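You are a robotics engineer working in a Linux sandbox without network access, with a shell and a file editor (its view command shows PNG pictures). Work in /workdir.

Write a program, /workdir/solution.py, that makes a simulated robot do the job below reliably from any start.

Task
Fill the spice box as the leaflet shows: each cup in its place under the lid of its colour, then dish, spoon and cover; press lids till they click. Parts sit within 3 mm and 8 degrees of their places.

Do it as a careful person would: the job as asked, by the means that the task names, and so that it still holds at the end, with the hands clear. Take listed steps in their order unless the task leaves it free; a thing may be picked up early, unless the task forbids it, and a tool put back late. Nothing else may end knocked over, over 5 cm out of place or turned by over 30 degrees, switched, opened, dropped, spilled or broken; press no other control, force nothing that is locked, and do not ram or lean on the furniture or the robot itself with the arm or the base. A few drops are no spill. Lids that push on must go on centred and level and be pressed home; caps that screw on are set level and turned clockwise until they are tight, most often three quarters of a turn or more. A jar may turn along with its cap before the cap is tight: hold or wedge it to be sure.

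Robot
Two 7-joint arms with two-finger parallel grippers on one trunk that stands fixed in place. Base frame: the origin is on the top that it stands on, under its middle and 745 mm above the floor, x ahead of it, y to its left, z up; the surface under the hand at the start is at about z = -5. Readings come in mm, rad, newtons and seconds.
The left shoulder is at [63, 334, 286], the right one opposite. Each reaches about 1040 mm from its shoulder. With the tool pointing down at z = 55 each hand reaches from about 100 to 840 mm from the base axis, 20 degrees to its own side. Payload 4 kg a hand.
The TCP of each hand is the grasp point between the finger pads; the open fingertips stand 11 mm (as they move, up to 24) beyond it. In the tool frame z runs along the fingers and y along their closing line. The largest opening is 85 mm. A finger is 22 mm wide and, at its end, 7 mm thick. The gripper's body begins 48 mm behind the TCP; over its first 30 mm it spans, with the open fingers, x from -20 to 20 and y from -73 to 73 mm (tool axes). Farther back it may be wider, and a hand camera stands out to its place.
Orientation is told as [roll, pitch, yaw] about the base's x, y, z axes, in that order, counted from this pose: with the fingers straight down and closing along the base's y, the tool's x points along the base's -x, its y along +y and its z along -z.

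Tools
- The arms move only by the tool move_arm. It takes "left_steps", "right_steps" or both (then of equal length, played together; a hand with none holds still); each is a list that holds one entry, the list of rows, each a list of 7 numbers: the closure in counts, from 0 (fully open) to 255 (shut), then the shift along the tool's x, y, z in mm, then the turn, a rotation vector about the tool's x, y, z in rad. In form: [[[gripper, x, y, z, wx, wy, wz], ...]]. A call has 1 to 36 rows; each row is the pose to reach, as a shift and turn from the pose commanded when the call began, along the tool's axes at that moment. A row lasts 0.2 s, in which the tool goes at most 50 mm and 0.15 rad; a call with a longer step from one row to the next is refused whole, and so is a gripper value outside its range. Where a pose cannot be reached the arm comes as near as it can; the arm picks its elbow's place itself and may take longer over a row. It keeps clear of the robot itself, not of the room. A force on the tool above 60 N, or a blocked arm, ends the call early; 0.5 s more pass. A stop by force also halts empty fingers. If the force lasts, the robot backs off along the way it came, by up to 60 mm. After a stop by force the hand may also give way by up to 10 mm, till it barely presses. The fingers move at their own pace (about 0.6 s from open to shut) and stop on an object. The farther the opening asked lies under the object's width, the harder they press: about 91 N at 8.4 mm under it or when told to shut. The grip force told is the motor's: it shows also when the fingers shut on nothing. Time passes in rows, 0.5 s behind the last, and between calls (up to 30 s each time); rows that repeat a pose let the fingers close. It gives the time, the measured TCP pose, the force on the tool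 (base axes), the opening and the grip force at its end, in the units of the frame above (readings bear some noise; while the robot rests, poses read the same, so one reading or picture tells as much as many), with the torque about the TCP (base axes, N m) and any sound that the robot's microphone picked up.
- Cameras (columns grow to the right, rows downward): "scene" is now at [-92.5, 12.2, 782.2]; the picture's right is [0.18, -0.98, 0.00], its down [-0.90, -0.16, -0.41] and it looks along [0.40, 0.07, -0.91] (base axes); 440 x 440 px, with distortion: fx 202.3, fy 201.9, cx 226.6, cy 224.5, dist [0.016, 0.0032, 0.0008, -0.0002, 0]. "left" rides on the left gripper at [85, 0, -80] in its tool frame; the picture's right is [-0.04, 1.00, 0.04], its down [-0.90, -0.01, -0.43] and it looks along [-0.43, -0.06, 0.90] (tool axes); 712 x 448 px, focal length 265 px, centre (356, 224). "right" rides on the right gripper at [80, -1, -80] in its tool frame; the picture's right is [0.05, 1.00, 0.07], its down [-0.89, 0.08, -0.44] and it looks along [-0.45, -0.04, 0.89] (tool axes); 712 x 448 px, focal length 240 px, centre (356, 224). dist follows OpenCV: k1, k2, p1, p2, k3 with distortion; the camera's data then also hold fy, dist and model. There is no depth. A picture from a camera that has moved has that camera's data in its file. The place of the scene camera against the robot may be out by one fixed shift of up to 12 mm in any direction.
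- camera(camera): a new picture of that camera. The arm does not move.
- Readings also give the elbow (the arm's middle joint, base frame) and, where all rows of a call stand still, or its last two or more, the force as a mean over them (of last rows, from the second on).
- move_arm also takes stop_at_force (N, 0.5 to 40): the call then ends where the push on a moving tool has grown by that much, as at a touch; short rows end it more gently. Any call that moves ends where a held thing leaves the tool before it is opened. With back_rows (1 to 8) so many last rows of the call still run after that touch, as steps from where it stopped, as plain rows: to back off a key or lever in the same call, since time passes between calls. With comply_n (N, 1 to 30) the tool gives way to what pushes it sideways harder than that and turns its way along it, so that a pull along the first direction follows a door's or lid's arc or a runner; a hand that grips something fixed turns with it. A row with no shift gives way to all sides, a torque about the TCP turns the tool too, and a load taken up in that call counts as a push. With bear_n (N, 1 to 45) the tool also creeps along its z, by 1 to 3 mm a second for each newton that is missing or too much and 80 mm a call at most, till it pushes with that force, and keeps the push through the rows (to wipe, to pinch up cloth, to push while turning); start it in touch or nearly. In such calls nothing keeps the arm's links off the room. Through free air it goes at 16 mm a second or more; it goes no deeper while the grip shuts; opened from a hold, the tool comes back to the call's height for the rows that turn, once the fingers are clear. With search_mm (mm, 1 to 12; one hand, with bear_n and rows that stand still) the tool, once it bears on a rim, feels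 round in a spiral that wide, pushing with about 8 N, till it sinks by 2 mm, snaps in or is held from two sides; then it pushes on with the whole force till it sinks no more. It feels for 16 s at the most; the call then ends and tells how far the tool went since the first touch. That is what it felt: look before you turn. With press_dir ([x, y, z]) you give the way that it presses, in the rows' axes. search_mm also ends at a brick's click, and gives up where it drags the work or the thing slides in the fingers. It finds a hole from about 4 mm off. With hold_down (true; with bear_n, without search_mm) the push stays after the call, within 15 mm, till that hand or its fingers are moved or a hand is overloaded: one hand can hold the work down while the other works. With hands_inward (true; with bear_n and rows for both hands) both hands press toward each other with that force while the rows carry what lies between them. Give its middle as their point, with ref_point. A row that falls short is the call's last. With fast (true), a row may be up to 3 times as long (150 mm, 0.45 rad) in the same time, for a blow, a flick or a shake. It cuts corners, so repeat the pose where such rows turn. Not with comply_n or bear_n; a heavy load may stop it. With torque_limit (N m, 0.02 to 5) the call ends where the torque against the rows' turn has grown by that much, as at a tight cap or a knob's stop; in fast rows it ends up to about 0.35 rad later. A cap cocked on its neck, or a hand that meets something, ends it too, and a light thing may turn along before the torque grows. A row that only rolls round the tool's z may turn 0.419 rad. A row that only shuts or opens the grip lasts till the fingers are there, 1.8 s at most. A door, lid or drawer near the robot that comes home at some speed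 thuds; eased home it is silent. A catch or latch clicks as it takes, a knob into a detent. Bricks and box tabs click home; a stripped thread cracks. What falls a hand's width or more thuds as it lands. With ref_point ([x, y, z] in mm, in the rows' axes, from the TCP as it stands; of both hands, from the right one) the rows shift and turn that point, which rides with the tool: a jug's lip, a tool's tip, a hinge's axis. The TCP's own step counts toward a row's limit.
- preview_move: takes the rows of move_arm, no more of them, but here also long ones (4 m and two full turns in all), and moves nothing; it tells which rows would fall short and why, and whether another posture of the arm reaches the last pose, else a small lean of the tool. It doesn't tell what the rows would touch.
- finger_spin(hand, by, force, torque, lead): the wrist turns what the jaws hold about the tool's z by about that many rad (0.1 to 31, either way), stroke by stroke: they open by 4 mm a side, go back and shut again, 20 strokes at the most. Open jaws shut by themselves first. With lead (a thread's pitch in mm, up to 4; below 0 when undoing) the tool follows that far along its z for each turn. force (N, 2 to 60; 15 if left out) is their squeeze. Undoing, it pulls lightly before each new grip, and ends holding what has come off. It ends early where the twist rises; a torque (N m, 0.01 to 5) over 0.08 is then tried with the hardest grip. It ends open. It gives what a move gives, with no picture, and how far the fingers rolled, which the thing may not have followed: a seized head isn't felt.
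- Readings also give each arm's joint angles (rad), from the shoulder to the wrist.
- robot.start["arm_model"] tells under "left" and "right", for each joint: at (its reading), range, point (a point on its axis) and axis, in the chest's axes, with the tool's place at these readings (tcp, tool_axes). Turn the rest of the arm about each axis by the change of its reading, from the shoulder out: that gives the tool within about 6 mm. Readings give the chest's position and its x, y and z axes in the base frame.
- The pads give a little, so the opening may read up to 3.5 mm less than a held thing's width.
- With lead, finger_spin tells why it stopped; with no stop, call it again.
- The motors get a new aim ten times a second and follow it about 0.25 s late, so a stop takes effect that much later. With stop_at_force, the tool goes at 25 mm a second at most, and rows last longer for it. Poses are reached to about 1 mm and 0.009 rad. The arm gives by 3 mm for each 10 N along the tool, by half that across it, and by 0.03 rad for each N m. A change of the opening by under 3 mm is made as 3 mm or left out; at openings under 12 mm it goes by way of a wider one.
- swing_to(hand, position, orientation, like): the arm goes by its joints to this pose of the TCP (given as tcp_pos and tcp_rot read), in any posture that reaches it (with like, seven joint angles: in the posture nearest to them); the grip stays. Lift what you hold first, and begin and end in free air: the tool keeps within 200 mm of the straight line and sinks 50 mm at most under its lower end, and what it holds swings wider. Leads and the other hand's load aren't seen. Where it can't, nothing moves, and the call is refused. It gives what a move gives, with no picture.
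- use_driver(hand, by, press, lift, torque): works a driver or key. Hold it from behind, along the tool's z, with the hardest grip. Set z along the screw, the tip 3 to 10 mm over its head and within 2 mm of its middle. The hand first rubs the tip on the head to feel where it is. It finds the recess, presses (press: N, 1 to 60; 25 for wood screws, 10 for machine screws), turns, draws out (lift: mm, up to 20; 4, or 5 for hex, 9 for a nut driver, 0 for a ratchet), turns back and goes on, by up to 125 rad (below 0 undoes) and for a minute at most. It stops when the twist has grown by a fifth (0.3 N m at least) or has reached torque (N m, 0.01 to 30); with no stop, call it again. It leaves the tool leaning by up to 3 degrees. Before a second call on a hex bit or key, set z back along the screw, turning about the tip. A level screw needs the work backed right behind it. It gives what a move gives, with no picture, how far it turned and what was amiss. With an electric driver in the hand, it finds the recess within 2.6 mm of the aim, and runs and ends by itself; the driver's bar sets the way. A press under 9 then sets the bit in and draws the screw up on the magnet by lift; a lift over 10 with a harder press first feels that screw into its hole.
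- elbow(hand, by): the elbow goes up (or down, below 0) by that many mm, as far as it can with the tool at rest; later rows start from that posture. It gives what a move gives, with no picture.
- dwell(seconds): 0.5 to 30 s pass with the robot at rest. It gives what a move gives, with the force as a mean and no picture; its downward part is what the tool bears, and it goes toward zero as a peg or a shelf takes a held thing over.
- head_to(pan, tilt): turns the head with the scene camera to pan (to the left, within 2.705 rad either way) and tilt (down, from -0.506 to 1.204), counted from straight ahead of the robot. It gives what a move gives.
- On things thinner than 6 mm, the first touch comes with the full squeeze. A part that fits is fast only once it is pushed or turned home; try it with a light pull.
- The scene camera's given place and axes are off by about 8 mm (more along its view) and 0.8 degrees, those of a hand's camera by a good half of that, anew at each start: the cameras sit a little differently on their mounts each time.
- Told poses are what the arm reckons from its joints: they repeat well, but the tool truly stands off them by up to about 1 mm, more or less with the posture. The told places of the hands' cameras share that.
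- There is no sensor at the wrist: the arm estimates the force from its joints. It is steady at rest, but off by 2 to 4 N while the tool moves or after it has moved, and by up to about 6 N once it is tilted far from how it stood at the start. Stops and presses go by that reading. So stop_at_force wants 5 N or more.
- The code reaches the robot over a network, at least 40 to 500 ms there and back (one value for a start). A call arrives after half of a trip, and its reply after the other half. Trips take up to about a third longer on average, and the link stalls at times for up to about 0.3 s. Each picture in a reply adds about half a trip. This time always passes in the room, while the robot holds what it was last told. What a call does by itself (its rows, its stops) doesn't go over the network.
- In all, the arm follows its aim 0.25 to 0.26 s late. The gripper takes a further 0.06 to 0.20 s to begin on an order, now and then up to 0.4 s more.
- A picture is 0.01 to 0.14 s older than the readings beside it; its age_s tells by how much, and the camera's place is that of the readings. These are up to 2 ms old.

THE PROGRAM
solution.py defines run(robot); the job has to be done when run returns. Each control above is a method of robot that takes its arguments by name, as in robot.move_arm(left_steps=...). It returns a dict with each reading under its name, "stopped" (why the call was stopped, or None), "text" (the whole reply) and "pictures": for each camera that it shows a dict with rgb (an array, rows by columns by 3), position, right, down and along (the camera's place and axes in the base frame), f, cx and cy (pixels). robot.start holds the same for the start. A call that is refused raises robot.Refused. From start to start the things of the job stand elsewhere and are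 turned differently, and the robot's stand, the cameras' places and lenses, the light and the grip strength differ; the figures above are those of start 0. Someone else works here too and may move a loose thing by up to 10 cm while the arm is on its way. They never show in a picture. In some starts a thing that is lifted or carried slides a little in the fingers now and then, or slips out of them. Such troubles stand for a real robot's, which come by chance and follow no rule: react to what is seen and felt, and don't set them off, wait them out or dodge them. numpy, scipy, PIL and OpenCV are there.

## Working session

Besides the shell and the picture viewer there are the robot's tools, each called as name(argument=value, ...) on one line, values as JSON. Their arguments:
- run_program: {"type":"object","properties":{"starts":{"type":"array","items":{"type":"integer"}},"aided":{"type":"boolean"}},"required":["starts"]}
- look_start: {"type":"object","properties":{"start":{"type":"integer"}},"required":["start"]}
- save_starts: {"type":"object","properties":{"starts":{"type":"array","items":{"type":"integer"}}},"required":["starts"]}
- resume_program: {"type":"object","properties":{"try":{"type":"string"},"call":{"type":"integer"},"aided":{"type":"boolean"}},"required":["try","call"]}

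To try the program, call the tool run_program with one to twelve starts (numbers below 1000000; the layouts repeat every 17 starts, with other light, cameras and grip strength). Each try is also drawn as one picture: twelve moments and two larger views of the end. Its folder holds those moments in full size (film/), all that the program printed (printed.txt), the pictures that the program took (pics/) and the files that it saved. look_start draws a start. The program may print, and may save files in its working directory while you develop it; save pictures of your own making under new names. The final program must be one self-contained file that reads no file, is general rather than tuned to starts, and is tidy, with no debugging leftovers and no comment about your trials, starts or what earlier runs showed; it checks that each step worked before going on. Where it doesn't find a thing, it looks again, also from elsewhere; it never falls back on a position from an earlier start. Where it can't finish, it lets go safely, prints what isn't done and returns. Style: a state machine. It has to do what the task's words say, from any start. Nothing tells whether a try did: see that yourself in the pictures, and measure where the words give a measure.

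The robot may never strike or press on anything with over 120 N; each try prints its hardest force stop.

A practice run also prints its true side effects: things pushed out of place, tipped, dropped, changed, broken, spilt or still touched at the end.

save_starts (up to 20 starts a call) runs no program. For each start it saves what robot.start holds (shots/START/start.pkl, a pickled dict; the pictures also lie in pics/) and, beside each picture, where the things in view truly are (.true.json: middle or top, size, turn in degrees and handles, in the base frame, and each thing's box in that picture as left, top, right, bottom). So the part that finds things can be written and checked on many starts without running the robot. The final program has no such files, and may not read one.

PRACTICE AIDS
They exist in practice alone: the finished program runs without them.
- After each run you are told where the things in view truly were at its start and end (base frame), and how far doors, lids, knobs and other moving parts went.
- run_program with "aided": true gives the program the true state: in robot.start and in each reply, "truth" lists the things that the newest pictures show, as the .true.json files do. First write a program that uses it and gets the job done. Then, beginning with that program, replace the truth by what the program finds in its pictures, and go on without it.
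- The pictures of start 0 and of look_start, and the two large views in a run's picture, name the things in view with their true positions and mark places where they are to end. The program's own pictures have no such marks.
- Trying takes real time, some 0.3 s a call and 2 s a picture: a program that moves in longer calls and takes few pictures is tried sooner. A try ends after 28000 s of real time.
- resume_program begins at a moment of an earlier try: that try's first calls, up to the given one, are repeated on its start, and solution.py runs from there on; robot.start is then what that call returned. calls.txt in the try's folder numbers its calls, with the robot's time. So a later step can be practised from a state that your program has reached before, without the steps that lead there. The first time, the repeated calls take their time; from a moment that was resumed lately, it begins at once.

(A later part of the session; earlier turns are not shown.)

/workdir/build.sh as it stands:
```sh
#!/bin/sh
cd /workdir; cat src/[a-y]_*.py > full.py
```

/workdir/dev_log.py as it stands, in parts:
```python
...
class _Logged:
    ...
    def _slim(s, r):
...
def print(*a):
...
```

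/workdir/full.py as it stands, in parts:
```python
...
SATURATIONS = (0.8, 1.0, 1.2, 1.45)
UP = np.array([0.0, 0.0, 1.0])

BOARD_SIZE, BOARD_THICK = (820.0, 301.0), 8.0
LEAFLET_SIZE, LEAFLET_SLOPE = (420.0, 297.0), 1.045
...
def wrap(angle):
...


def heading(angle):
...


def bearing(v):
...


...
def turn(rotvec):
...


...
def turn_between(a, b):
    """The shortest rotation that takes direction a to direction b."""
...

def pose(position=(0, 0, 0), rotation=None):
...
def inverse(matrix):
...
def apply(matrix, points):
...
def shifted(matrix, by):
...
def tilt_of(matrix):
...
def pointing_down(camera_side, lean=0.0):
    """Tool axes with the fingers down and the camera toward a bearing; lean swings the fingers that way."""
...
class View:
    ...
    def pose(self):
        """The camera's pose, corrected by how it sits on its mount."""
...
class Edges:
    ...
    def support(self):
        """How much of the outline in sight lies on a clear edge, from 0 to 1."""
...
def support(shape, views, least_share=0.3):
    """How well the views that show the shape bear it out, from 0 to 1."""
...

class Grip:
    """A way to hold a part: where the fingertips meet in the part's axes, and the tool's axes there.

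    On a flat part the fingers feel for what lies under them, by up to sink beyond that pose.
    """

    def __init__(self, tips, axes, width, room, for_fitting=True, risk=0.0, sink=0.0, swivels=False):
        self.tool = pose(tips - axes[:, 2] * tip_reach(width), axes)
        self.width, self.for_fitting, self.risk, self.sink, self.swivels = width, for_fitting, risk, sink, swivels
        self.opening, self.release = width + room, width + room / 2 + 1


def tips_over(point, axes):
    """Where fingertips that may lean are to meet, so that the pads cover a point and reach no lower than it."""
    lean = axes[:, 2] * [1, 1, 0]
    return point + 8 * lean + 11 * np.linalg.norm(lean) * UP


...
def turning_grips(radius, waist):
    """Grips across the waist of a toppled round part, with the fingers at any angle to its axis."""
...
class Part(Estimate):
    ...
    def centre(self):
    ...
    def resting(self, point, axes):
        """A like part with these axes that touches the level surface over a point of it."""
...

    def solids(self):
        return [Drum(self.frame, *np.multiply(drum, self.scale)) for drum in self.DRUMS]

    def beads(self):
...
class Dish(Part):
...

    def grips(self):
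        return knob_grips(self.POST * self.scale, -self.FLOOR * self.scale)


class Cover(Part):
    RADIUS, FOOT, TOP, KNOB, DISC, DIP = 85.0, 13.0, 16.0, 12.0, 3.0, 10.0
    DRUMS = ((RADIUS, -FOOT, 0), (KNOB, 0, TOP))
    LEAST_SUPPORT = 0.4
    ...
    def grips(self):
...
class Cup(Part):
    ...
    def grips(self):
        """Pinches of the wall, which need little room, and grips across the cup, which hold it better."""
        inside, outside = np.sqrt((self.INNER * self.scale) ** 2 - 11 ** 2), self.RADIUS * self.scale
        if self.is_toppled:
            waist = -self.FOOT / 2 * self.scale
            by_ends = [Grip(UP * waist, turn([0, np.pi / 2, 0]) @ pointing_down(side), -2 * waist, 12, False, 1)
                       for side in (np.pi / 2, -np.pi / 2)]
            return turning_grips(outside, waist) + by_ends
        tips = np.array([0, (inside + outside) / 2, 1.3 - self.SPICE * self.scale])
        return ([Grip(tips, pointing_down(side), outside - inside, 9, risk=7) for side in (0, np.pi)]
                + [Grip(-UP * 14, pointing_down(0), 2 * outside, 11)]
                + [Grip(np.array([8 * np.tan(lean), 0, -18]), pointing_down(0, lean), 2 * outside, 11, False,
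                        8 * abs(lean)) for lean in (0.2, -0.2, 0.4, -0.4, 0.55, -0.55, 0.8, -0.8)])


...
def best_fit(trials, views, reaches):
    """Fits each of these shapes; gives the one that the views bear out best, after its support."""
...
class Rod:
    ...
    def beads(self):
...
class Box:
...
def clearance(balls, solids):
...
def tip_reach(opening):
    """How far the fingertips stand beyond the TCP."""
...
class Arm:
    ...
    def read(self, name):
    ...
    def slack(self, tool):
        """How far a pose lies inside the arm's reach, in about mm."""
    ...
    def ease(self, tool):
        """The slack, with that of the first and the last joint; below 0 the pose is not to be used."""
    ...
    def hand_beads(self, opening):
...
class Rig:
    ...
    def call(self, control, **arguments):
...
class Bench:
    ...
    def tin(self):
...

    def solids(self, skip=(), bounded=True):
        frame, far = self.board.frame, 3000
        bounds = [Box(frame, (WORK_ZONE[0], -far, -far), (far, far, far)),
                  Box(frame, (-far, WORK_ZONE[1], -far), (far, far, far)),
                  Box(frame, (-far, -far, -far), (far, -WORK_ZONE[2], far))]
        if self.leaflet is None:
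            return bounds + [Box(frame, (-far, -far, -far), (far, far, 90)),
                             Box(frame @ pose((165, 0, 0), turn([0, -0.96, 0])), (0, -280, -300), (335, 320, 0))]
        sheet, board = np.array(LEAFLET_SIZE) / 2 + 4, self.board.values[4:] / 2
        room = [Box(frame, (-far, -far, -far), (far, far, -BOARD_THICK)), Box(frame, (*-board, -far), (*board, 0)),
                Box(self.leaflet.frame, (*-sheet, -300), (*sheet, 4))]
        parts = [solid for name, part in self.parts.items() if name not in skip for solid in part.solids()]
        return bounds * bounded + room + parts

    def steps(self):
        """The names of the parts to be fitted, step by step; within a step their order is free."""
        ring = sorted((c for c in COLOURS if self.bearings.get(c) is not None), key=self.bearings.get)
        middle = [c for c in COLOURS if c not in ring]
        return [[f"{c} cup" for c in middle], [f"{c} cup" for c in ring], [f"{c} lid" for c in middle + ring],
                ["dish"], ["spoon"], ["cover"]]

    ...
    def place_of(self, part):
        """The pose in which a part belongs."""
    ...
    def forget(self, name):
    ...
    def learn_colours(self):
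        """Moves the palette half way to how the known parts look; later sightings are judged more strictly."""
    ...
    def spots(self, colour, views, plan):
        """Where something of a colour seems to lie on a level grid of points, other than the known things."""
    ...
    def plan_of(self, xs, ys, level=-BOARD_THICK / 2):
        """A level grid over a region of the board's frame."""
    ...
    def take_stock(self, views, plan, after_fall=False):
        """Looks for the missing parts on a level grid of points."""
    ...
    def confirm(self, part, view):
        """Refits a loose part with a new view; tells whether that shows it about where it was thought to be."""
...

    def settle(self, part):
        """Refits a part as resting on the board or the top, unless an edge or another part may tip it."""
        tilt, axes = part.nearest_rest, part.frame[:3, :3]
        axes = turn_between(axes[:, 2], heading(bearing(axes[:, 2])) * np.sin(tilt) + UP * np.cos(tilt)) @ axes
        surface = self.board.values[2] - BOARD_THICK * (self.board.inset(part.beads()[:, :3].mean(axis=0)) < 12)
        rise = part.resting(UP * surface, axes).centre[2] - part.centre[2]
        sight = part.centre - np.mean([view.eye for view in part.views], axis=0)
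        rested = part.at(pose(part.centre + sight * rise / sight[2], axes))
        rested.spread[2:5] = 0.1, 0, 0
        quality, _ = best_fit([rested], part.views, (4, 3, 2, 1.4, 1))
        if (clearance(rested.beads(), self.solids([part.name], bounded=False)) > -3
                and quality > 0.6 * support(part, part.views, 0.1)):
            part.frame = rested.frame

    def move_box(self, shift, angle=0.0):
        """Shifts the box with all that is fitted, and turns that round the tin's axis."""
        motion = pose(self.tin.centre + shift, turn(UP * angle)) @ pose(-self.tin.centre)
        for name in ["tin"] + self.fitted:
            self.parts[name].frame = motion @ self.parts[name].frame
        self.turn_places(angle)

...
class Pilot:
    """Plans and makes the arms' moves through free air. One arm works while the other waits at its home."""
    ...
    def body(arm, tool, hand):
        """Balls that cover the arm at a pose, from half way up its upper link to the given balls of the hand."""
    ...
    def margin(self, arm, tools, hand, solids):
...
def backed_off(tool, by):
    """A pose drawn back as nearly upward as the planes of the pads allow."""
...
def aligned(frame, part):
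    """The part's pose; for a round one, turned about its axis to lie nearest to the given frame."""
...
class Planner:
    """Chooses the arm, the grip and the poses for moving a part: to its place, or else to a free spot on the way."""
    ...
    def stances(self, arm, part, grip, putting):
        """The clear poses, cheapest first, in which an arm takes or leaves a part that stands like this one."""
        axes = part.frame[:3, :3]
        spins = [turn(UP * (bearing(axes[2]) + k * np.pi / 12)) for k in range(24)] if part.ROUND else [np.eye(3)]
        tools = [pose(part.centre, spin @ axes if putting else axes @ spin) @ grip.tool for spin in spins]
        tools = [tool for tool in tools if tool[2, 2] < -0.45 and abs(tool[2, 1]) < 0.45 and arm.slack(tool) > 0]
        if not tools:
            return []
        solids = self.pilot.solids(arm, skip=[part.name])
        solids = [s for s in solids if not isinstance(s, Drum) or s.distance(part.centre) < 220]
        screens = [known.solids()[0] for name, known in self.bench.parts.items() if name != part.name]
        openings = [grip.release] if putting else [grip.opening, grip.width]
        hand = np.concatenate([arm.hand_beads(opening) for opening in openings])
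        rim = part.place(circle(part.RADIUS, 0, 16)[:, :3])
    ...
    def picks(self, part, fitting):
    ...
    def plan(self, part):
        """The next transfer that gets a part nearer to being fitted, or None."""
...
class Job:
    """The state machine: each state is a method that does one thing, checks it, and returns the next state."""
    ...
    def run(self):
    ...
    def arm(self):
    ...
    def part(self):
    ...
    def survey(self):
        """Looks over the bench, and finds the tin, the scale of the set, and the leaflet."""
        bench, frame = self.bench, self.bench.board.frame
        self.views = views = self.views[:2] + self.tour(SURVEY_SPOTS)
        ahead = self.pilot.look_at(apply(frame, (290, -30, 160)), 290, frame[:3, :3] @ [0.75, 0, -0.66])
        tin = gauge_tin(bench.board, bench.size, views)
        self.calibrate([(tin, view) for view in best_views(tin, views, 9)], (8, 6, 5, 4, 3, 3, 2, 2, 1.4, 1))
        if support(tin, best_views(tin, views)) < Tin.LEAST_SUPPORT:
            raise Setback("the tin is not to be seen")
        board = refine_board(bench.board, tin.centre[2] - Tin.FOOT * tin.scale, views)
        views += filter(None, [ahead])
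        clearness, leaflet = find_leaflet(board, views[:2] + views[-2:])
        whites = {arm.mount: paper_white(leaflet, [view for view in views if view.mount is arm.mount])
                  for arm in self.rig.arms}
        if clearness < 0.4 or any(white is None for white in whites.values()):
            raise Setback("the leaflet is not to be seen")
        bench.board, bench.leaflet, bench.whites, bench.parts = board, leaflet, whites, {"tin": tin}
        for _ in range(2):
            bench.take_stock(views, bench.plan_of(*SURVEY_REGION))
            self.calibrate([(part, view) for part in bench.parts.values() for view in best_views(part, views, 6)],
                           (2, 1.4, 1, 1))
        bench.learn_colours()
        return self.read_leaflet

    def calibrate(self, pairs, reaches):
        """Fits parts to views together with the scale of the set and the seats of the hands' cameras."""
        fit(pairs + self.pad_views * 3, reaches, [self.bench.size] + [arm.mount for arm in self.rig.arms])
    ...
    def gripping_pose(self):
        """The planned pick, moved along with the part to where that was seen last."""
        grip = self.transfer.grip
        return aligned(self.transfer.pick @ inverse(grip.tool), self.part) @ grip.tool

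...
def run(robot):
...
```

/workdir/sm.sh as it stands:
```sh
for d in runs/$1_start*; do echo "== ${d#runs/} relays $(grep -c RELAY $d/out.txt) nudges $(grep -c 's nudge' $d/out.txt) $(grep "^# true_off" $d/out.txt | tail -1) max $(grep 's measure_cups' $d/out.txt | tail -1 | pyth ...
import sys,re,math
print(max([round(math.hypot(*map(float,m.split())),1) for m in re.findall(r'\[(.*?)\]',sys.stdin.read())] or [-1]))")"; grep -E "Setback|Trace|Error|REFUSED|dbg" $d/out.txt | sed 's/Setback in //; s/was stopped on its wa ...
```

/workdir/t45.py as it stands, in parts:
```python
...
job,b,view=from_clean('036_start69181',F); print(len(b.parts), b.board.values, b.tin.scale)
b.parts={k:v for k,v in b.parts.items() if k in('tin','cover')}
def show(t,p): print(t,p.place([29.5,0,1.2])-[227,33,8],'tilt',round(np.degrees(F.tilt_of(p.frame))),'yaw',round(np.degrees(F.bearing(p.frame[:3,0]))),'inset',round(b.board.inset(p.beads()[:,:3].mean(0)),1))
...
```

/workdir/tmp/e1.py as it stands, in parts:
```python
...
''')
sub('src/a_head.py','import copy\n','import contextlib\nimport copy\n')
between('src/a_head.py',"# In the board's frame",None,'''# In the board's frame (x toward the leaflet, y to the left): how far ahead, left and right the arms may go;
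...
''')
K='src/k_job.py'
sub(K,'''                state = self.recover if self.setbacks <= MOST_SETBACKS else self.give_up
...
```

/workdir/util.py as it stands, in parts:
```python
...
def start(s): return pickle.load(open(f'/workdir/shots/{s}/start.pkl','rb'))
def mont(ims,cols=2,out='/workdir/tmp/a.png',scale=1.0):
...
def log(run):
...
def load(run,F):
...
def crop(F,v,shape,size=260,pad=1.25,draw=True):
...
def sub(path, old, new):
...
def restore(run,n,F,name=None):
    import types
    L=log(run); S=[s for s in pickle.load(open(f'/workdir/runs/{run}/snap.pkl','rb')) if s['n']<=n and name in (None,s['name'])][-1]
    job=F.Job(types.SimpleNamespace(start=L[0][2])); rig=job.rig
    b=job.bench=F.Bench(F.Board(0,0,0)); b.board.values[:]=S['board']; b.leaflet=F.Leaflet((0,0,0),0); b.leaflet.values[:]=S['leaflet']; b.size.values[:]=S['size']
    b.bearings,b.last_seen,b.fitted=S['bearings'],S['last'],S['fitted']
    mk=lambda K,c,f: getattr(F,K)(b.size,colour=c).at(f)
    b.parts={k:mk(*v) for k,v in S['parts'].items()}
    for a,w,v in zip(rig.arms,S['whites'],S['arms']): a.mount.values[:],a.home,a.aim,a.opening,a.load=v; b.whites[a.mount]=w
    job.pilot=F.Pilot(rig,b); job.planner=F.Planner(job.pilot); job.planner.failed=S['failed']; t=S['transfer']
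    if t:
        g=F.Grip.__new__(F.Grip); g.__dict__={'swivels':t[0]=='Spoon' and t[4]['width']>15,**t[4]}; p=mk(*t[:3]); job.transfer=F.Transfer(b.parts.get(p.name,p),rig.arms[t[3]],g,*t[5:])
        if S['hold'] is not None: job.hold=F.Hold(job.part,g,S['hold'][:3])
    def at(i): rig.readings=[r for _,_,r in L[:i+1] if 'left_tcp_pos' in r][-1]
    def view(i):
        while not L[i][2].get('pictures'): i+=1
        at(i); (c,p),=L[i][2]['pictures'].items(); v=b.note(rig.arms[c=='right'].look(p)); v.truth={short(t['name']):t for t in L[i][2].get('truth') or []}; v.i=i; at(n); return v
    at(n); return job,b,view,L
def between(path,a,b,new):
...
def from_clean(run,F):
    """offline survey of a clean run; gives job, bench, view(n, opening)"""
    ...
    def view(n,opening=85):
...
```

```bash
cd /workdir && python3 - <<'E'
from util import *
sub('t45.py',"b.parts={k:v for k,v in b.parts.items() if k in('tin','cover')}","""for k in sum(b.steps()[:4],[]): b.parts[k].frame=b.place_of(b.parts[k]); b.fitted.append(k)""")
E
python3 t45.py
```

```text
18 [359.7  93.5   2.2   0.1 296.1 818.9] 1.011877726690157
found [ 0.8 -2.9 -1.5] tilt 3 yaw 19 inset 8.4
 settled [ 0.8 -2.9 -1.5] tilt 3 yaw 19 inset 8.4
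  plan (0.0, True)
  True
 confirmed [-2.2 -2.9 -5.3] tilt 8 yaw 20 inset 5.3
  plan None
found [ 1.2 -3.  -1. ] tilt 7 yaw 20 inset 8.8
 settled [ 1.2 -3.  -1. ] tilt 7 yaw 20 inset 8.8
  plan (1, False)
  True
 confirmed [-2.5  1.3 -6.5] tilt 6 yaw 22 inset 5.6
  plan None
found [ 1.2 -2.5 -1.1] tilt 5 yaw 19 inset 8.9
 settled [ 1.2 -2.5 -1.1] tilt 5 yaw 19 inset 8.9
  plan (0.0, True)
  True
 confirmed [ -4.7  -4.7 -10.9] tilt 11 yaw 19 inset 2.6
  plan None
found [ 1.1 -3.  -0.3] tilt 4 yaw 19 inset 8.7
 settled [ 1.1 -3.  -0.3] tilt 4 yaw 19 inset 8.7
  plan (0.0, True)
  True
 confirmed [ -5.7  -3.8 -12.1] tilt 11 yaw 20 inset 1.7
  plan None
found [ 0.3 -2.4  0.9] tilt 10 yaw 18 inset 8.2
 settled [ 0.3 -2.4  0.9] tilt 10 yaw 18 inset 8.2
  plan (0.0, True)
  True
 confirmed [ 1.7 -2.5 -2.4] tilt 14 yaw 19 inset 9.6
  plan (1, False)
```

```bash
cd /workdir && python3 - <<'E'
from util import *
between('src/h_bench.py','    def settle(self, part):','    def move_box(','''    def settle(self, part):
        """Refits a part as resting on the board or the top; one that is tipped is only kept from sinking into them."""
        sight = part.centre - np.mean([view.eye for view in part.views], axis=0)
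        while clearance(part.beads(), self.ground()) < -3:
            part.frame = shifted(part.frame, sight / sight[2])
        tilt, axes = part.nearest_rest, part.frame[:3, :3]
        axes = turn_between(axes[:, 2], heading(bearing(axes[:, 2])) * np.sin(tilt) + UP * np.cos(tilt)) @ axes
        inset = self.board.inset(part.beads()[:, :3].mean(axis=0))
        rise = part.resting(UP * (self.board.values[2] - BOARD_THICK * (inset < 2)), axes).centre[2] - part.centre[2]
        rested = part.at(pose(part.centre + sight * rise / sight[2], axes))
        rested.spread[2:5] = 0.1, 0, 0
        quality, _ = best_fit([rested], part.views, (4, 3, 2, 1.4, 1))
        if (clearance(rested.beads(), self.solids([part.name], bounded=False)) > -3
                and quality > (0.6 if abs(inset) > 12 else 0.8) * support(part, part.views, 0.1)):
            part.frame = rested.frame

''')
sub('src/h_bench.py','''        sheet, board = np.array(LEAFLET_SIZE) / 2 + 4, self.board.values[4:] / 2
        room = [Box(frame, (-far, -far, -far), (far, far, -BOARD_THICK)), Box(frame, (*-board, -far), (*board, 0)),
                Box(self.leaflet.frame, (*-sheet, -300), (*sheet, 4))]
        parts = [solid for name, part in self.parts.items() if name not in skip for solid in part.solids()]
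        return bounds * bounded + room + parts
''','''        sheet = np.array(LEAFLET_SIZE) / 2 + 4
        parts = [solid for name, part in self.parts.items() if name not in skip for solid in part.solids()]
        return bounds * bounded + self.ground() + [Box(self.leaflet.frame, (*-sheet, -300), (*sheet, 4))] + parts
''')
sub('src/h_bench.py','''    def solids(self, skip=(), bounded=True):
        frame, far = self.board.frame, 3000
''','''    def ground(self):
        """The top and the board, as solids."""
        frame, half = self.board.frame, self.board.values[4:] / 2
        return [Box(frame, (-FAR, -FAR, -FAR), (FAR, FAR, -BOARD_THICK)), Box(frame, (*-half, -FAR), (*half, 0))]

    def solids(self, skip=(), bounded=True):
        frame = self.board.frame
''')
import re
s=open('src/h_bench.py').read(); i=s.index('    def solids(self'); j=s.index('    def steps(')
open('src/h_bench.py','w').write(s[:i]+re.sub(r'\bfar\b','FAR',s[i:j])+s[j:])
sub('src/a_head.py','UP = np.array([0.0, 0.0, 1.0])\n','UP = np.array([0.0, 0.0, 1.0])\nFAR = 3000.0\n')
E
sh build.sh; awk 'length>120' full.py; python3 t45.py
```

```text
18 [359.7  93.5   2.2   0.1 296.1 818.9] 1.0119060289916366
found [ 0.8 -2.9 -1.5] tilt 3 yaw 19 inset 8.4
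 settled [ 0.5 -2.8 -0.6] tilt 0 yaw 19 inset 8.2
  plan (0.0, True)
  True
 confirmed [-0.3 -2.6 -0.6] tilt 0 yaw 20 inset 7.5
  plan (0.0, True)
found [ 1.2 -3.  -1. ] tilt 7 yaw 20 inset 8.8
 settled [ 0.9 -2.8 -0.6] tilt 0 yaw 20 inset 8.7
  plan (0.0, True)
  True
 confirmed [ 0.4 -2.6 -0.6] tilt 0 yaw 19 inset 8.2
  plan (0.0, True)
found [ 1.1 -2.5 -1.1] tilt 5 yaw 19 inset 8.9
 settled [ 1.  -2.8 -0.6] tilt 0 yaw 19 inset 8.8
  plan (0.0, True)
  True
 confirmed [-0.9 -3.2 -0.6] tilt 0 yaw 19 inset 6.8
  plan (0.0, True)
found [ 1.1 -3.  -0.3] tilt 4 yaw 19 inset 8.7
 settled [ 0.9 -2.8 -0.6] tilt 0 yaw 19 inset 8.7
  plan (0.0, True)
  True
 confirmed [-0.4 -2.7 -0.6] tilt 0 yaw 20 inset 7.4
  plan (0.0, True)
found [ 0.3 -2.4  1. ] tilt 10 yaw 18 inset 8.2
 settled [ 0.  -2.6 -0.6] tilt 0 yaw 18 inset 7.8
  plan (0.0, True)
  True
 confirmed [ 0.6 -2.9 -0.5] tilt 0 yaw 19 inset 8.4
  plan (0.0, True)
```

```bash
cd /workdir && cat > t46.py <<'E'
import full as F, numpy as np, sys, re, glob
from util import *
np.set_printoptions(precision=1)
for d in sorted(glob.glob('runs/03[1-5]*')):
    lines=open(d+'/out.txt').read().split('\n')
    for i,l in enumerate(lines):
        if 'lies a little' in l and (len(sys.argv)<2 or sys.argv[1] in l):
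            n=int(re.match(r'#(\d+)',lines[i-1]).group(1)); job,b,view,L=restore(d[5:],n,F,'approach'); p=job.part
            if p.is_toppled: continue
            f0=p.frame; v=view(n+1); ok=b.confirm(p,v); a=job.arm
            room=job.pilot.margin(a,[F.backed_off(job.gripping_pose(),3)],a.hand_beads(job.transfer.grip.opening),job.pilot.solids(a,[p.name]))
            print(d[5:],p.name,n,ok,'z0',round(f0[2,3]-b.board.values[2]-p.FOOT*p.scale,1),'tilt',round(np.degrees(F.tilt_of(f0))),'-> d',p.centre-f0[:3,3],'tilt',round(np.degrees(F.tilt_of(p.frame))),'dyaw',round(np.degrees(F.wrap(F.bearing(p.frame[:3,0])-F.bearing(f0[:3,0])))),'inset',round(b.board.inset(p.beads()[:,:3].mean(0))),'room',round(room,1))
E
python3 t46.py
```

```text
031_start13006 spoon 463 True z0 0.2 tilt 6 -> d [ 0.3 -0.6 -0.2] tilt 0 dyaw -1 inset 17 room -2.2
031_start13007 spoon 389 True z0 -0.0 tilt 6 -> d [ 0.3 -0.6  0. ] tilt 0 dyaw -1 inset 49 room -3.5
032_start23003 spoon 480 True z0 0.8 tilt 7 -> d [ 0.2  0.4 -0.8] tilt 0 dyaw 0 inset 49 room -2.8
032_start26006 spoon 439 True z0 0.3 tilt 10 -> d [ 0.7 -0.2 -0.3] tilt 0 dyaw -2 inset 31 room 8.3
032_start28008 white cup 107 True z0 -4.1 tilt 12 -> d [-0.   0.8 -3.9] tilt 0 dyaw 0 inset -23 room 15.2
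032_start28008 white cup 119 True z0 -8.0 tilt 0 -> d [-0.7 -0.2  4.3] tilt 12 dyaw 0 inset -19 room 20.3
032_start32012 spoon 601 True z0 -0.1 tilt 6 -> d [-0.1 -0.8  0.1] tilt 0 dyaw 1 inset 17 room -1.2
033_start40300 spoon 419 True z0 0.9 tilt 12 -> d [-0.2  0.5 -0.9] tilt 0 dyaw -2 inset 59 room 8.3
033_start40400 black lid 389 True z0 -7.2 tilt 2 -> d [-1.7 -0.3 -0.8] tilt 0 dyaw 0 inset -129 room -3.0
033_start40600 spoon 427 True z0 -0.3 tilt 9 -> d [-0.9 -0.   0.3] tilt 0 dyaw -2 inset 53 room 7.7
033_start40700 spoon 476 True z0 0.9 tilt 4 -> d [ 0.8 -0.  -0.9] tilt 0 dyaw 0 inset 48 room -3.3
033_start41000 red cup 78 True z0 -3.9 tilt 10 -> d [-0.1  0.6 -0.4] tilt 10 dyaw 0 inset -22 room 14.3
033_start41000 spoon 418 True z0 1.1 tilt 10 -> d [ 0.4 -0.2 -1.1] tilt 0 dyaw -1 inset 32 room 3.5
033_start41100 spoon 393 True z0 0.2 tilt 9 -> d [ 0.4 -0.6 -0.2] tilt 0 dyaw 0 inset 58 room 3.3
035_start50002 dish 431 True z0 -0.0 tilt 0 -> d [-8.1  0.3 -0. ] tilt 0 dyaw 0 inset 115 room 8.6
035_start50005 black lid 350 True z0 -7.8 tilt 3 -> d [-0.4 -0.  -0.2] tilt 0 dyaw 0 inset -129 room -1.5
035_start50006 white cup 161 True z0 -3.9 tilt 11 -> d [-0.6  1.6 -4.1] tilt 0 dyaw 0 inset -25 room 15.2
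035_start50006 white cup 169 True z0 -8.0 tilt 0 -> d [0.3 0.3 4.4] tilt 12 dyaw 0 inset -21 room 19.9
035_start50007 spoon 409 True z0 0.5 tilt 8 -> d [ 0.2  1.1 -0.5] tilt 0 dyaw 0 inset 61 room -5.8
035_start50009 spoon 461 True z0 2.0 tilt 10 -> d [ 1.3  0.  -2. ] tilt 0 dyaw 0 inset 51 room -0.2
```

```bash
cd /workdir && python3 - <<'E'
from util import *
sub('src/k_job.py','''                           (2, 1.4, 1, 1))
        bench.learn_colours()
''','''                           (2, 1.4, 1, 1))
        for part in bench.parts.values():
            if part is not tin:
                bench.settle(part)
        bench.learn_colours()
''')
between('src/d_shapes.py','class Grip:','def tips_over(','''class Grip:
    """A way to hold a part: where the fingertips meet in the part's axes, and the tool's axes there.

    On a flat part the fingers feel for what lies under them, by up to sink beyond that pose.
    slant is the sine of the steepest slope that their closing line may have.
    """

    def __init__(self, tips, axes, width, room, for_fitting=True, risk=0.0, sink=0.0, swivels=False, slant=0.45):
        self.tool = pose(tips - axes[:, 2] * tip_reach(width), axes)
        self.width, self.opening, self.release = width, width + room, width + room / 2 + 1
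        self.for_fitting, self.risk, self.sink, self.swivels, self.slant = for_fitting, risk, sink, swivels, slant


''')
sub('src/d_shapes.py','''    def grips(self):
        if self.is_toppled:
            return turning_grips(self.RADIUS * self.scale, -self.DISC)
''','''    def grips(self):
        """Grips of the knob; if it is toppled, grips across it, and pinches of its raised edge for tight spots."""
        if self.is_toppled:
            edge = np.array([self.KNOB + 4, 0, -self.FOOT / 2]) * self.scale
            pinches = [Grip(edge, axes, self.FOOT * self.scale, 14, False, 6, slant=0.9) for axes in FACE_TO_FACE]
            return turning_grips(self.RADIUS * self.scale, -self.DISC) + pinches
''')
sub('src/d_shapes.py','''            by_ends = [Grip(UP * waist, turn([0, np.pi / 2, 0]) @ pointing_down(side), -2 * waist, 12, False, 1)
                       for side in (np.pi / 2, -np.pi / 2)]
''','''            by_ends = [Grip(UP * waist, axes, -2 * waist, 12, False, 1) for axes in FACE_TO_FACE]
''')
sub('src/d_shapes.py','''def tips_over(point, axes):
''','''# The tool's axes, in those of a part, for fingers that come from its +x side and close along its z.
FACE_TO_FACE = [turn([0, np.pi / 2, 0]) @ pointing_down(side) for side in (np.pi / 2, -np.pi / 2)]


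def tips_over(point, axes):
''')
sub('src/j_plan.py','''        tools = [tool for tool in tools if tool[2, 2] < -0.45 and abs(tool[2, 1]) < 0.45 and arm.slack(tool) > 0]''','''        tools = [tool for tool in tools if tool[2, 2] < -0.45 and abs(tool[2, 1]) < grip.slant and arm.slack(tool) > 0]''')
sub('util.py',"g.__dict__={'swivels'","g.__dict__={'slant':0.45,'swivels'")
E
sh build.sh; awk 'length>120' full.py; ls runs/036_start61013/pics/*.png | awk -F/ '{print $NF}' | sed 's/.png//' | tail -46 | tr '\n' ' '
cat > t47.py <<'E'
import full as F, numpy as np, sys
from util import *
np.set_printoptions(precision=2)
print(F.FACE_TO_FACE[0].round(2))
job,b,view=from_clean('036_start61013',F); print(len(b.parts), b.board.values, b.tin.scale, b.leaflet.values)
for k in sum(b.steps()[:3],[]):
    if k!='green lid': b.parts[k].frame=b.place_of(b.parts[k]); b.fitted.append(k)
ims=[]
for pair in ((338,341),(422,425),(428,431),(447,451),(468,474),(485,489)):
    b.parts.pop('green lid',None)
    vs=[view(i) for i in pair]; x,y,_=F.apply(F.inverse(b.board.frame),[522,95,8]); plan=b.plan_of((x-230,x+230),(y-230,y+230),-4)
    b.take_stock(vs,plan,True); p=b.parts.get('green lid')
    if p is None: print('none'); continue
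    print(p.middle,'tilt',round(np.degrees(F.tilt_of(p.frame))),p.frame[:3,2]); ims+=[crop(F,v,p,200) for v in vs]
    pk=job.planner.picks(p,False); print('  picks',[(a.side,round(g.width),len(s)) for (a,g),s in pk.items() if s])
    t=job.planner.plan(p); print('  plan',t and (t.grip.risk,t.fitting,t.pick[:3,2],t.put[:3,2],t.put[:3,3]))
mont(ims,6)
E
python3 t47.py
```

```text
347_left 354_left 362_left 366_left 373_left 381_left 384_left 392_left 400_left 403_left 411_left 419_left 422_left 425_left 428_left 431_left 437_left 447_left 451_left 459_right 468_left 474_left 477_left 485_left 489_left 497_right 509_left 512_left 516_left 525_left 528_left 531_left 534_left 537_left 540_left 544_left 553_left 556_left 562_right 575_left 580_left 584_left 590_left 594_left 598_left 605_left [[ 0.  0. -1.]
 [ 1. -0.  0.]
 [-0. -1. -0.]]
18 [354.86  38.47   3.05  -0.09 306.15 841.73] 0.9339663159666345 [528.15  37.29   3.91  -0.09   1.04]
[516.96  97.74  13.67] tilt 142 [-0.28 -0.55 -0.79]
  picks []
  plan None
[517.07  97.39  14.11] tilt 142 [-0.27 -0.55 -0.79]
  picks []
  plan None
[517.55  97.37  14.96] tilt 142 [-0.29 -0.55 -0.79]
  picks []
  plan None
[517.19  95.81  12.36] tilt 143 [-0.21 -0.56 -0.8 ]
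  picks []
  plan None
[517.08  96.05  12.68] tilt 144 [-0.23 -0.54 -0.81]
  picks []
  plan None
[516.69  95.56  14.88] tilt 143 [-0.19 -0.57 -0.8 ]
  picks []
  plan None
```

View /workdir/tmp/a.png

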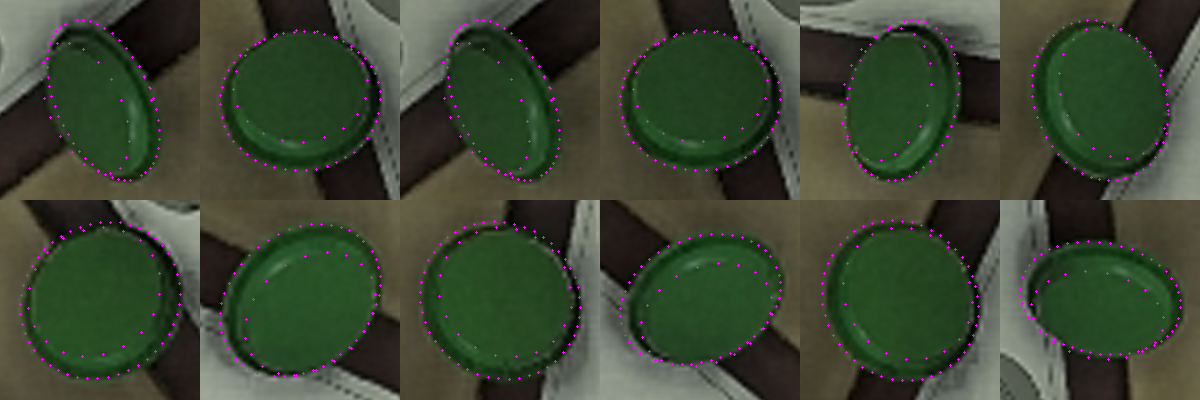

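```bash
cd /workdir && cat > t48.py <<'E'
import full as F, numpy as np, sys, pickle, os
from util import *
np.set_printoptions(precision=2)
job,b,view=from_clean('036_start61013',F)
for k in sum(b.steps()[:3],[]):
    if k!='green lid': b.parts[k].frame=b.place_of(b.parts[k]); b.fitted.append(k)
b.parts.pop('green lid',None)
vs=[view(i) for i in (447,451)]; x,y,_=F.apply(F.inverse(b.board.frame),[522,95,8]); plan=b.plan_of((x-230,x+230),(y-230,y+230),-4)
b.take_stock(vs,plan,True); p=b.parts['green lid']
out=[]
for mis in (0,0.3,0.5):
  for swing in (0,0.4,-0.4,0.8,-0.8):
    for ai,ax in enumerate(F.FACE_TO_FACE):
        g=F.Grip(np.array([11.5,0,-4])*p.scale,F.turn([0,0,swing])@F.turn([0,mis,0])@ax,8*p.scale,14)
        for k in range(24):
            tool=p.frame@F.pose(rotation=F.turn(F.UP*k*np.pi/12))@g.tool
            if tool[2,2]>-0.4: continue
            for a in job.rig.arms:
                S=job.pilot.solids(a,[p.name]); body=job.pilot.body(a,F.backed_off(tool,3),a.hand_beads(g.opening))
                ms=[F.clearance(body,[s]) for s in S]; i=int(np.argmin(ms))
                out.append((round(min(ms),1),round(a.ease(tool)),mis,swing,ai,a.side,tool[:3,2].round(2).tolist(),i,type(S[i]).__name__))
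for mis in (0,0.3,0.5):
    for o in sorted([o for o in out if o[2]==mis],reverse=True)[:3]: print(o)
    print(' reachable')
    for o in sorted([o for o in out if o[2]==mis and o[1]>0],reverse=True)[:4]: print(o)
E
python3 t48.py
```

```text
(-3.4, 32, 0, 0, 0, 'left', [0.18, 0.78, -0.6], 6, 'Drum')
(-3.4, -76, 0, 0, 0, 'right', [0.18, 0.78, -0.6], 6, 'Drum')
(-5.4, 29, 0, 0.8, 0, 'left', [0.19, 0.78, -0.6], 5, 'Box')
 reachable
(-3.4, 32, 0, 0, 0, 'left', [0.18, 0.78, -0.6], 6, 'Drum')
(-5.4, 29, 0, 0.8, 0, 'left', [0.19, 0.78, -0.6], 5, 'Box')
(-5.9, 26, 0, 0.4, 0, 'left', [0.31, 0.74, -0.6], 6, 'Drum')
(-7.3, 28, 0, -0.4, 0, 'left', [0.29, 0.74, -0.6], 6, 'Drum')
(5.3, 14, 0.3, 0, 0, 'left', [0.11, 0.58, -0.81], 6, 'Drum')
(5.3, -1, 0.3, 0, 0, 'right', [0.11, 0.58, -0.81], 6, 'Drum')
(1.3, 11, 0.3, 0.8, 0, 'left', [0.12, 0.58, -0.81], 5, 'Box')
 reachable
(5.3, 14, 0.3, 0, 0, 'left', [0.11, 0.58, -0.81], 6, 'Drum')
(1.3, 11, 0.3, 0.8, 0, 'left', [0.12, 0.58, -0.81], 5, 'Box')
(-0.8, 16, 0.3, -0.8, 0, 'left', [0.09, 0.58, -0.81], 6, 'Drum')
(-3.0, 31, 0.3, -0.4, 0, 'right', [-0.02, 0.61, -0.79], 5, 'Box')
(7.3, 57, 0.5, 0, 0, 'right', [0.06, 0.42, -0.91], 6, 'Drum')
(7.3, -2, 0.5, 0, 0, 'left', [0.06, 0.42, -0.91], 6, 'Drum')
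(3.0, 57, 0.5, 0.8, 0, 'right', [0.07, 0.41, -0.91], 5, 'Box')
 reachable
(7.3, 57, 0.5, 0, 0, 'right', [0.06, 0.42, -0.91], 6, 'Drum')
(3.0, 57, 0.5, 0.8, 0, 'right', [0.07, 0.41, -0.91], 5, 'Box')
(2.3, 57, 0.5, -0.8, 0, 'right', [0.04, 0.42, -0.91], 6, 'Drum')
(1.6, 54, 0.5, -0.4, 0, 'right', [-0.06, 0.44, -0.89], 5, 'Box')
```

```bash
cd /workdir && python3 - <<'E'
from util import *
between('src/d_shapes.py','class Grip:','# The tool\'s axes, in those','''class Grip:
    """A way to hold a part: where the fingertips meet in the part's axes, and the tool's axes there.

    On a flat part the fingers feel for what lies under them, by up to sink beyond that pose.
    They may come turned by cant round the part's y, at any slope; the part then lines up with them as they shut.
    """

    def __init__(self, tips, axes, width, room, for_fitting=True, risk=0.0, sink=0.0, swivels=False, cant=0.0):
        self.tool = pose(tips - axes[:, 2] * tip_reach(width), axes)
        self.taking = pose(tips, turn([0, cant, 0])) @ pose(-tips) @ self.tool
        self.most_slope = 0.9 if cant else 0.45
        self.width, self.for_fitting, self.risk, self.sink, self.swivels = width, for_fitting, risk, sink, swivels
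        self.opening, self.release = width + room, width + room / 2 + 1


''')
sub('src/d_shapes.py','''            pinches = [Grip(edge, axes, self.FOOT * self.scale, 14, False, 6, slant=0.9) for axes in FACE_TO_FACE]
''','''            cant = np.clip(tilt_of(self.frame) - np.pi / 2, -0.45, 0.45)
            pinches = [Grip(edge, axes, self.FOOT * self.scale, 20, False, 6, cant=cant) for axes in FACE_TO_FACE]
''')
sub('src/j_plan.py','''        tools = [pose(part.centre, spin @ axes if putting else axes @ spin) @ grip.tool for spin in spins]
        tools = [tool for tool in tools if tool[2, 2] < -0.45 and abs(tool[2, 1]) < grip.slant and arm.slack(tool) > 0]''','''        tools = [pose(part.centre, spin @ axes) @ grip.tool if putting else pose(part.centre, axes @ spin) @ grip.taking
                 for spin in spins]
        tools = [tool for tool in tools
                 if tool[2, 2] < -0.45 and abs(tool[2, 1]) < grip.most_slope and arm.slack(tool) > 0]''')
sub('src/k_job.py','''aligned(self.transfer.pick @ inverse(grip.tool), self.part) @ grip.tool''','''aligned(self.transfer.pick @ inverse(grip.taking), self.part) @ grip.taking''')
sub('util.py',"{'slant':0.45,","{'most_slope':0.45,'taking':t[4]['tool'],")
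E
sh build.sh; awk 'length>120' full.py; python3 t47.py | tail -18; sed -n '378,400p' runs/036_start61013/calls.txt | tr '\n' ';'; python3 -c "
import json
for n in (419,422,425): print({k:v for k,v in json.load(open(f'/workdir/runs/036_start61013/pics/{n}_left.json')).items() if 'time' in k or 'call' in k})"; ls *.py | tr '\n' ' '
```

```text
[516.96  97.74  13.67] tilt 142 [-0.28 -0.55 -0.79]
  picks [('right', 7, 1)]
  plan (6, False, array([-0.02,  0.48, -0.88]), array([-0.67,  0.18, -0.72]), array([316.7, 162.6,  47. ]))
[517.07  97.39  14.11] tilt 142 [-0.27 -0.55 -0.79]
  picks [('right', 7, 1)]
  plan (6, False, array([-0.02,  0.48, -0.88]), array([-0.67,  0.18, -0.72]), array([316.7, 162.6,  47. ]))
[517.55  97.37  14.96] tilt 142 [-0.29 -0.55 -0.79]
  picks [('right', 7, 1)]
  plan (6, False, array([-0.01,  0.47, -0.88]), array([-0.67,  0.18, -0.72]), array([316.7, 162.6,  47. ]))
[517.19  95.81  12.36] tilt 143 [-0.21 -0.56 -0.8 ]
  picks []
  plan None
[517.08  96.05  12.68] tilt 144 [-0.23 -0.54 -0.81]
  picks []
  plan None
[516.69  95.56  14.88] tilt 143 [-0.19 -0.57 -0.8 ]
  picks []
  plan None
378 822.0 s preview_move;379 825.5 s move_arm;380 825.8 s camera;381 826.5 s preview_move;382 831.1 s move_arm;383 831.5 s camera;384 836.8 s preview_move;385 842.2 s move_arm;386 846.3 s move_arm;387 848.7 s move_arm;388 849.2 s camera;389 851.3 s move_arm;390 853.9 s move_arm;391 855.9 s move_arm;392 857.2 s dwell;393 858.7 s move_arm;394 861.2 s move_arm;395 861.6 s preview_move;396 865.8 s move_arm;397 869.9 s move_arm;398 870.2 s camera;399 870.9 s preview_move;400 875.1 s move_arm;{}
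{}
{}
cs.py dev_log.py dev_steep.py exp1.py exp2.py exp3.py exp4.py exp5.py full.py lib0.py rt.py show.py solution.py t1.py t10.py t11.py t12.py t13.py t14.py t15.py t16.py t17.py t18.py t19.py t2.py t20.py t21.py t22.py t23.py t24.py t25.py t26.py t27.py t28.py t29.py t3.py t30.py t31.py t32.py t33.py t34.py t35.py t36.py t37.py t38.py t39.py t4.py t40.py t41.py t42.py t43.py t44.py t45.py t46.py t47.py t48.py t5.py t6.py t7.py t8.py t9.py tl.py util.py 
```

```bash
cd /workdir && python3 - <<'E'
from util import *
sub('src/d_shapes.py','''            pinches = [Grip(edge, axes, self.FOOT * self.scale, 20, False, 6, cant=cant) for axes in FACE_TO_FACE]
''','''            pinches = [Grip(edge, turn(UP * swing) @ axes, self.FOOT * self.scale, 20, False, 6 + abs(swing), cant=cant)
                       for axes in FACE_TO_FACE for swing in (0, 0.13, -0.13, 0.35, -0.35, 0.7, -0.7)]
''')
E
sh build.sh; awk 'length>120' full.py; time python3 t47.py | tail -18
```

```text
[516.96  97.74  13.67] tilt 142 [-0.28 -0.55 -0.79]
  picks [('left', 7, 1), ('left', 7, 1), ('right', 7, 1), ('right', 7, 1), ('right', 7, 1)]
  plan (6, False, array([-0.02,  0.48, -0.88]), array([-0.67,  0.18, -0.72]), array([316.7, 162.6,  47. ]))
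[517.07  97.39  14.11] tilt 142 [-0.27 -0.55 -0.79]
  picks [('left', 7, 1), ('left', 7, 1), ('right', 7, 1), ('right', 7, 1), ('right', 7, 1)]
  plan (6, False, array([-0.02,  0.48, -0.88]), array([-0.67,  0.18, -0.72]), array([316.7, 162.6,  47. ]))
[517.55  97.37  14.96] tilt 142 [-0.29 -0.55 -0.79]
  picks [('left', 7, 1), ('left', 7, 1), ('right', 7, 1), ('right', 7, 1), ('right', 7, 1)]
  plan (6, False, array([-0.01,  0.47, -0.88]), array([-0.67,  0.18, -0.72]), array([316.7, 162.6,  47. ]))
[517.19  95.81  12.36] tilt 143 [-0.21 -0.56 -0.8 ]
  picks [('left', 7, 1), ('left', 7, 1), ('right', 7, 1), ('right', 7, 1), ('right', 7, 1)]
  plan (6.13, False, array([ 0.06,  0.47, -0.88]), array([-0.7 ,  0.05, -0.71]), array([317.37, 165.63,  46.85]))
[517.08  96.05  12.68] tilt 144 [-0.23 -0.54 -0.81]
  picks [('left', 7, 1), ('left', 7, 1), ('right', 7, 1), ('right', 7, 1), ('right', 7, 1)]
  plan (6.13, False, array([ 0.09,  0.47, -0.88]), array([-0.7 ,  0.05, -0.71]), array([317.37, 165.63,  46.85]))
[516.69  95.56  14.88] tilt 143 [-0.19 -0.57 -0.8 ]
  picks [('left', 7, 1), ('left', 7, 1), ('right', 7, 1), ('right', 7, 1), ('right', 7, 1)]
  plan (6.13, False, array([ 0.05,  0.47, -0.88]), array([-0.7 ,  0.05, -0.71]), array([317.37, 165.63,  46.85]))
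real	1m16.302s
user	1m16.312s
sys	0m0.480s
```

```bash
cd /workdir && sed -n '372,378p' runs/036_start61013/calls.txt | tr '\n' ';'; cat > mkres.py <<'E'
import full as F, numpy as np, pickle, base64, zlib
from util import *
job,b,view=from_clean('036_start61013',F)
for k in sum(b.steps()[:3],[]):
    if k!='green lid': b.parts[k].frame=b.place_of(b.parts[k]); b.fitted.append(k)
b.forget('green lid'); b.last_seen['green lid']=np.array([480,120,50.])
for p in b.parts.values(): p.views=[]
st=start(61013)
for p in st['pictures'].values(): p['rgb']=p['rgb']*0
D=dict(st=st,b=b,arms=[(a.mount,a.home) for a in job.rig.arms])
blob=base64.b64encode(zlib.compress(pickle.dumps(D))).decode()
open('dev_res.py','w').write(f'''

import base64, zlib, io
class _U(_pk.Unpickler):
    def find_class(s, m, n): return globals()[n] if m == 'full' else super().find_class(m, n)
def _run(robot):
    import types
    D = _U(io.BytesIO(zlib.decompress(base64.b64decode("{blob}")))).load()
    job = Job(types.SimpleNamespace(start=D['st'])); rig = job.rig; rig.robot = robot; robot.log[0] = ('start', {{}}, robot._slim(D['st'])); rig.call('dwell', seconds=0.5)
    for a, (m, h) in zip(rig.arms, D['arms']): a.mount, a.home, a.aim, a.opening = m, h, a.pose, min(a.read('width'), 85)
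    job.bench = D['b']; job.pilot = Pilot(rig, job.bench); job.planner = Planner(job.pilot); job.prepare = job.choose
    job.run()
''')
E
python3 mkres.py; wc -c dev_res.py; cat full.py dev_log.py dev_res.py > solution.py
```

```text
372 808.6 s preview_move;373 813.5 s move_arm;374 813.8 s camera;375 814.4 s preview_move;376 819.0 s move_arm;377 819.4 s camera;378 822.0 s preview_move;11096 dev_res.py
```

resume_program(try="036_start61013", call=377)

```text
start 61013: the program ran to its end; ended at 1332 s after 255 calls; force stops 0; side effects: none; picture: runs/038_start61013/film.png
truly, at the start (base frame, mm): spice tin middle [398.0, 21.0, 35.0], turned -91.0 degrees; yellow turmeric cup middle [165.0, 290.0, 11.0], turned -86.0 degrees; red chilli cup middle [426.0, 461.0, 17.0], turned 118.0 degrees; green coriander cup middle [117.0, 193.0, 11.0], turned -115.0 degrees; white ginger cup middle [498.0, 371.0, 18.0], turned -107.0 degrees; blue mustard cup middle [255.0, 152.0, 18.0], turned -2.0 degrees; orange cumin cup middle [368.0, 372.0, 18.0], turned -27.0 degrees; black pepper cup middle [253.0, 405.0, 18.0], turned 49.0 degrees; inner dish middle [423.0, 242.0, 11.0], turned -28.0 degrees; brass spice spoon middle [266.0, 64.0, 8.0], turned -93.0 degrees; yellow cup lid middle [311.0, -324.0, 12.0], turned 177.0 degrees; red cup lid middle [554.0, -286.0, 4.0], turned 50.0 degrees; green cup lid middle [175.0, -98.0, 9.0], turned 85.0 degrees; white cup lid middle [100.0, -203.0, 4.0], turned 148.0 degrees; blue cup lid middle [199.0, -292.0, 12.0], turned -107.0 degrees; orange cup lid middle [379.0, -283.0, 12.0], turned -77.0 degrees
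truly, at the end (base frame, mm): spice tin middle [394.0, 18.0, 35.0], turned -91.0 degrees; spice tin cover middle [394.0, 18.0, 74.0], turned -59.0 degrees; red tray middle [199.0, -692.0, 5.0], turned -102.0 degrees; yellow towel middle [-19.0, -607.0, 16.0], its own corners [[-6.0, -718.0, -4.0], [48.0, -667.0, 9.0], [-64.0, -477.0, -4.0], [4.0, -684.0, 38.0]], 18% lying open
The spice box is filled and closed.
```

```bash
cd /workdir && head -50 runs/038_start61013/out.txt | cut -c1-150; sh sm.sh 038 | head -1
```

```text
#1 821s choose 
#1 835s search s 0.934 n 18
#9 835s choose green lid right risk 6.0 w 7.5 drop 0 cost 29.1 RELAY
#9 857s approach  sup 0.45
#15 866s grasp width 8.7 f 34.8
#21 871s sight hold [-6.4 -0.1 -0.9  0. ] q 0.26 held  tin 
Setback in sight: the green lid has slid in the fingers
#22 873s recover 
#23 873s rethink 
#25 877s sight hold [ 0.  -0.1  0.   0. ] q 0.25 held  tin 
#27 884s set_down dz [ 1.   0.3 -1.2] F [-1.3, -2.6, 1.8] 
#30 888s choose 
#30 906s search s 0.934 n 18
#39 906s choose green lid left risk 0.0 w 14.0 drop 0 cost 3.1 
#39 917s approach  sup 0.62
#43 925s grasp width 14.1 f 34.7
#49 930s sight hold [-0.3  0.9  0.   0. ] q 0.68 held  tin 
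#51 943s press dz [ 0.6 -0.9  0.3] F [-0.5, -0.9, 0.0] snap
#58 947s inspect  sup 0.00 off [ 0.7 -0.5  0. ]
#59 947s choose 
#59 958s measure_cups yel[-1.4  1.2] red[-1.3  1.7] gre[0.2 0.7] whi[0.7 0.8] blu[-0.6  0.6] ora[-1.3 -0.8] bla[-1.4 -0.3]
#65 958s choose red lid right risk 0.0 w 14.0 drop 0 cost 1.6 
#65 986s nudge yel[-1.4  1.2] red[0. 0.] gre[0.2 0.7] whi[0.7 0.8] blu[-0.6  0.6] ora[-1.3 -0.8] bla[-1.4 -0.3]
#78 986s choose 
#78 1008s measure_cups yel[-1.4  1.2] red[-0.1  0.9] gre[0.3 0.6] whi[0.7 0.8] blu[-0.5  0.6] ora[-1.3 -0.8] bla[-1.6 -0.1]
#88 1008s choose yellow lid left risk 0.0 w 14.0 drop 0 cost 1.2 
#88 1026s nudge yel[0. 0.] red[-0.1  0.9] gre[0.3 0.6] whi[0.7 0.8] blu[-0.5  0.6] ora[-1.3 -0.8] bla[-1.6 -0.1]
#98 1026s choose 
#98 1036s measure_cups yel[-1.1 -0.8] red[-0.   0.9] gre[0.2 0.6] whi[0.7 0.9] blu[-0.6  0.7] ora[-1.4 -0.8] bla[-1.7 -0.2]
#104 1036s choose black lid right risk 0.0 w 14.0 drop 0 cost 1.4 
#104 1062s nudge yel[-1.1 -0.8] red[-0.   0.9] gre[0.2 0.6] whi[0.7 0.9] blu[-0.6  0.7] ora[-1.4 -0.8] bla[0. 0.]
#116 1062s choose 
#116 1080s measure_cups yel[-1.1 -0.9] red[-0.1  0.9] gre[0.2 0.6] whi[0.7 0.8] blu[-0.5  0.8] ora[-1.3 -0.8] bla[-1.2  0.2]
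#125 1080s choose orange lid right risk 0.0 w 14.0 drop 0 cost 1.5 
#125 1108s nudge yel[-1.1 -0.9] red[-0.1  0.9] gre[0.2 0.6] whi[0.7 0.8] blu[-0.5  0.8] ora[0. 0.] bla[-1.2  0.2]
#138 1108s choose 
#138 1127s measure_cups yel[-1.1 -0.9] red[-0.   0.9] gre[0.2 0.6] whi[0.6 0.8] blu[-0.6  0.6] ora[-0.3 -0. ] bla[-1.1  0.2]
#147 1127s choose yellow lid right risk 0.0 w 14.0 drop 0 cost 1.2 
#147 1152s nudge yel[0. 0.] red[-0.   0.9] gre[0.2 0.6] whi[0.6 0.8] blu[-0.6  0.6] ora[-0.3 -0. ] bla[-1.1  0.2]
#159 1152s choose 
#159 1171s measure_cups yel[-0.5  0.6] red[0.1 0.9] gre[0.2 0.6] whi[0.6 0.8] blu[-0.6  0.5] ora[-0.3  0. ] bla[-1.1  0.2]
#168 1171s choose dish left risk 0.0 w 11.2 drop 0 cost 2.0 
#168 1178s approach  sup 0.73
#171 1186s grasp width 11.1 f 34.9
Setback in carry: the left arm was stopped on its way: stopped in row 6 (left hand): the held thing left the tool; the commanded pose is now the measu
#177 1191s recover 
#179 1191s choose 
#179 1202s search s 0.934 n 18
#186 1202s choose dish left risk 0.0 w 11.2 drop 0 cost 2.1 
#186 1210s approach  sup 0.67
== 038_start61013 relays 1 nudges 5  max 1.1
```

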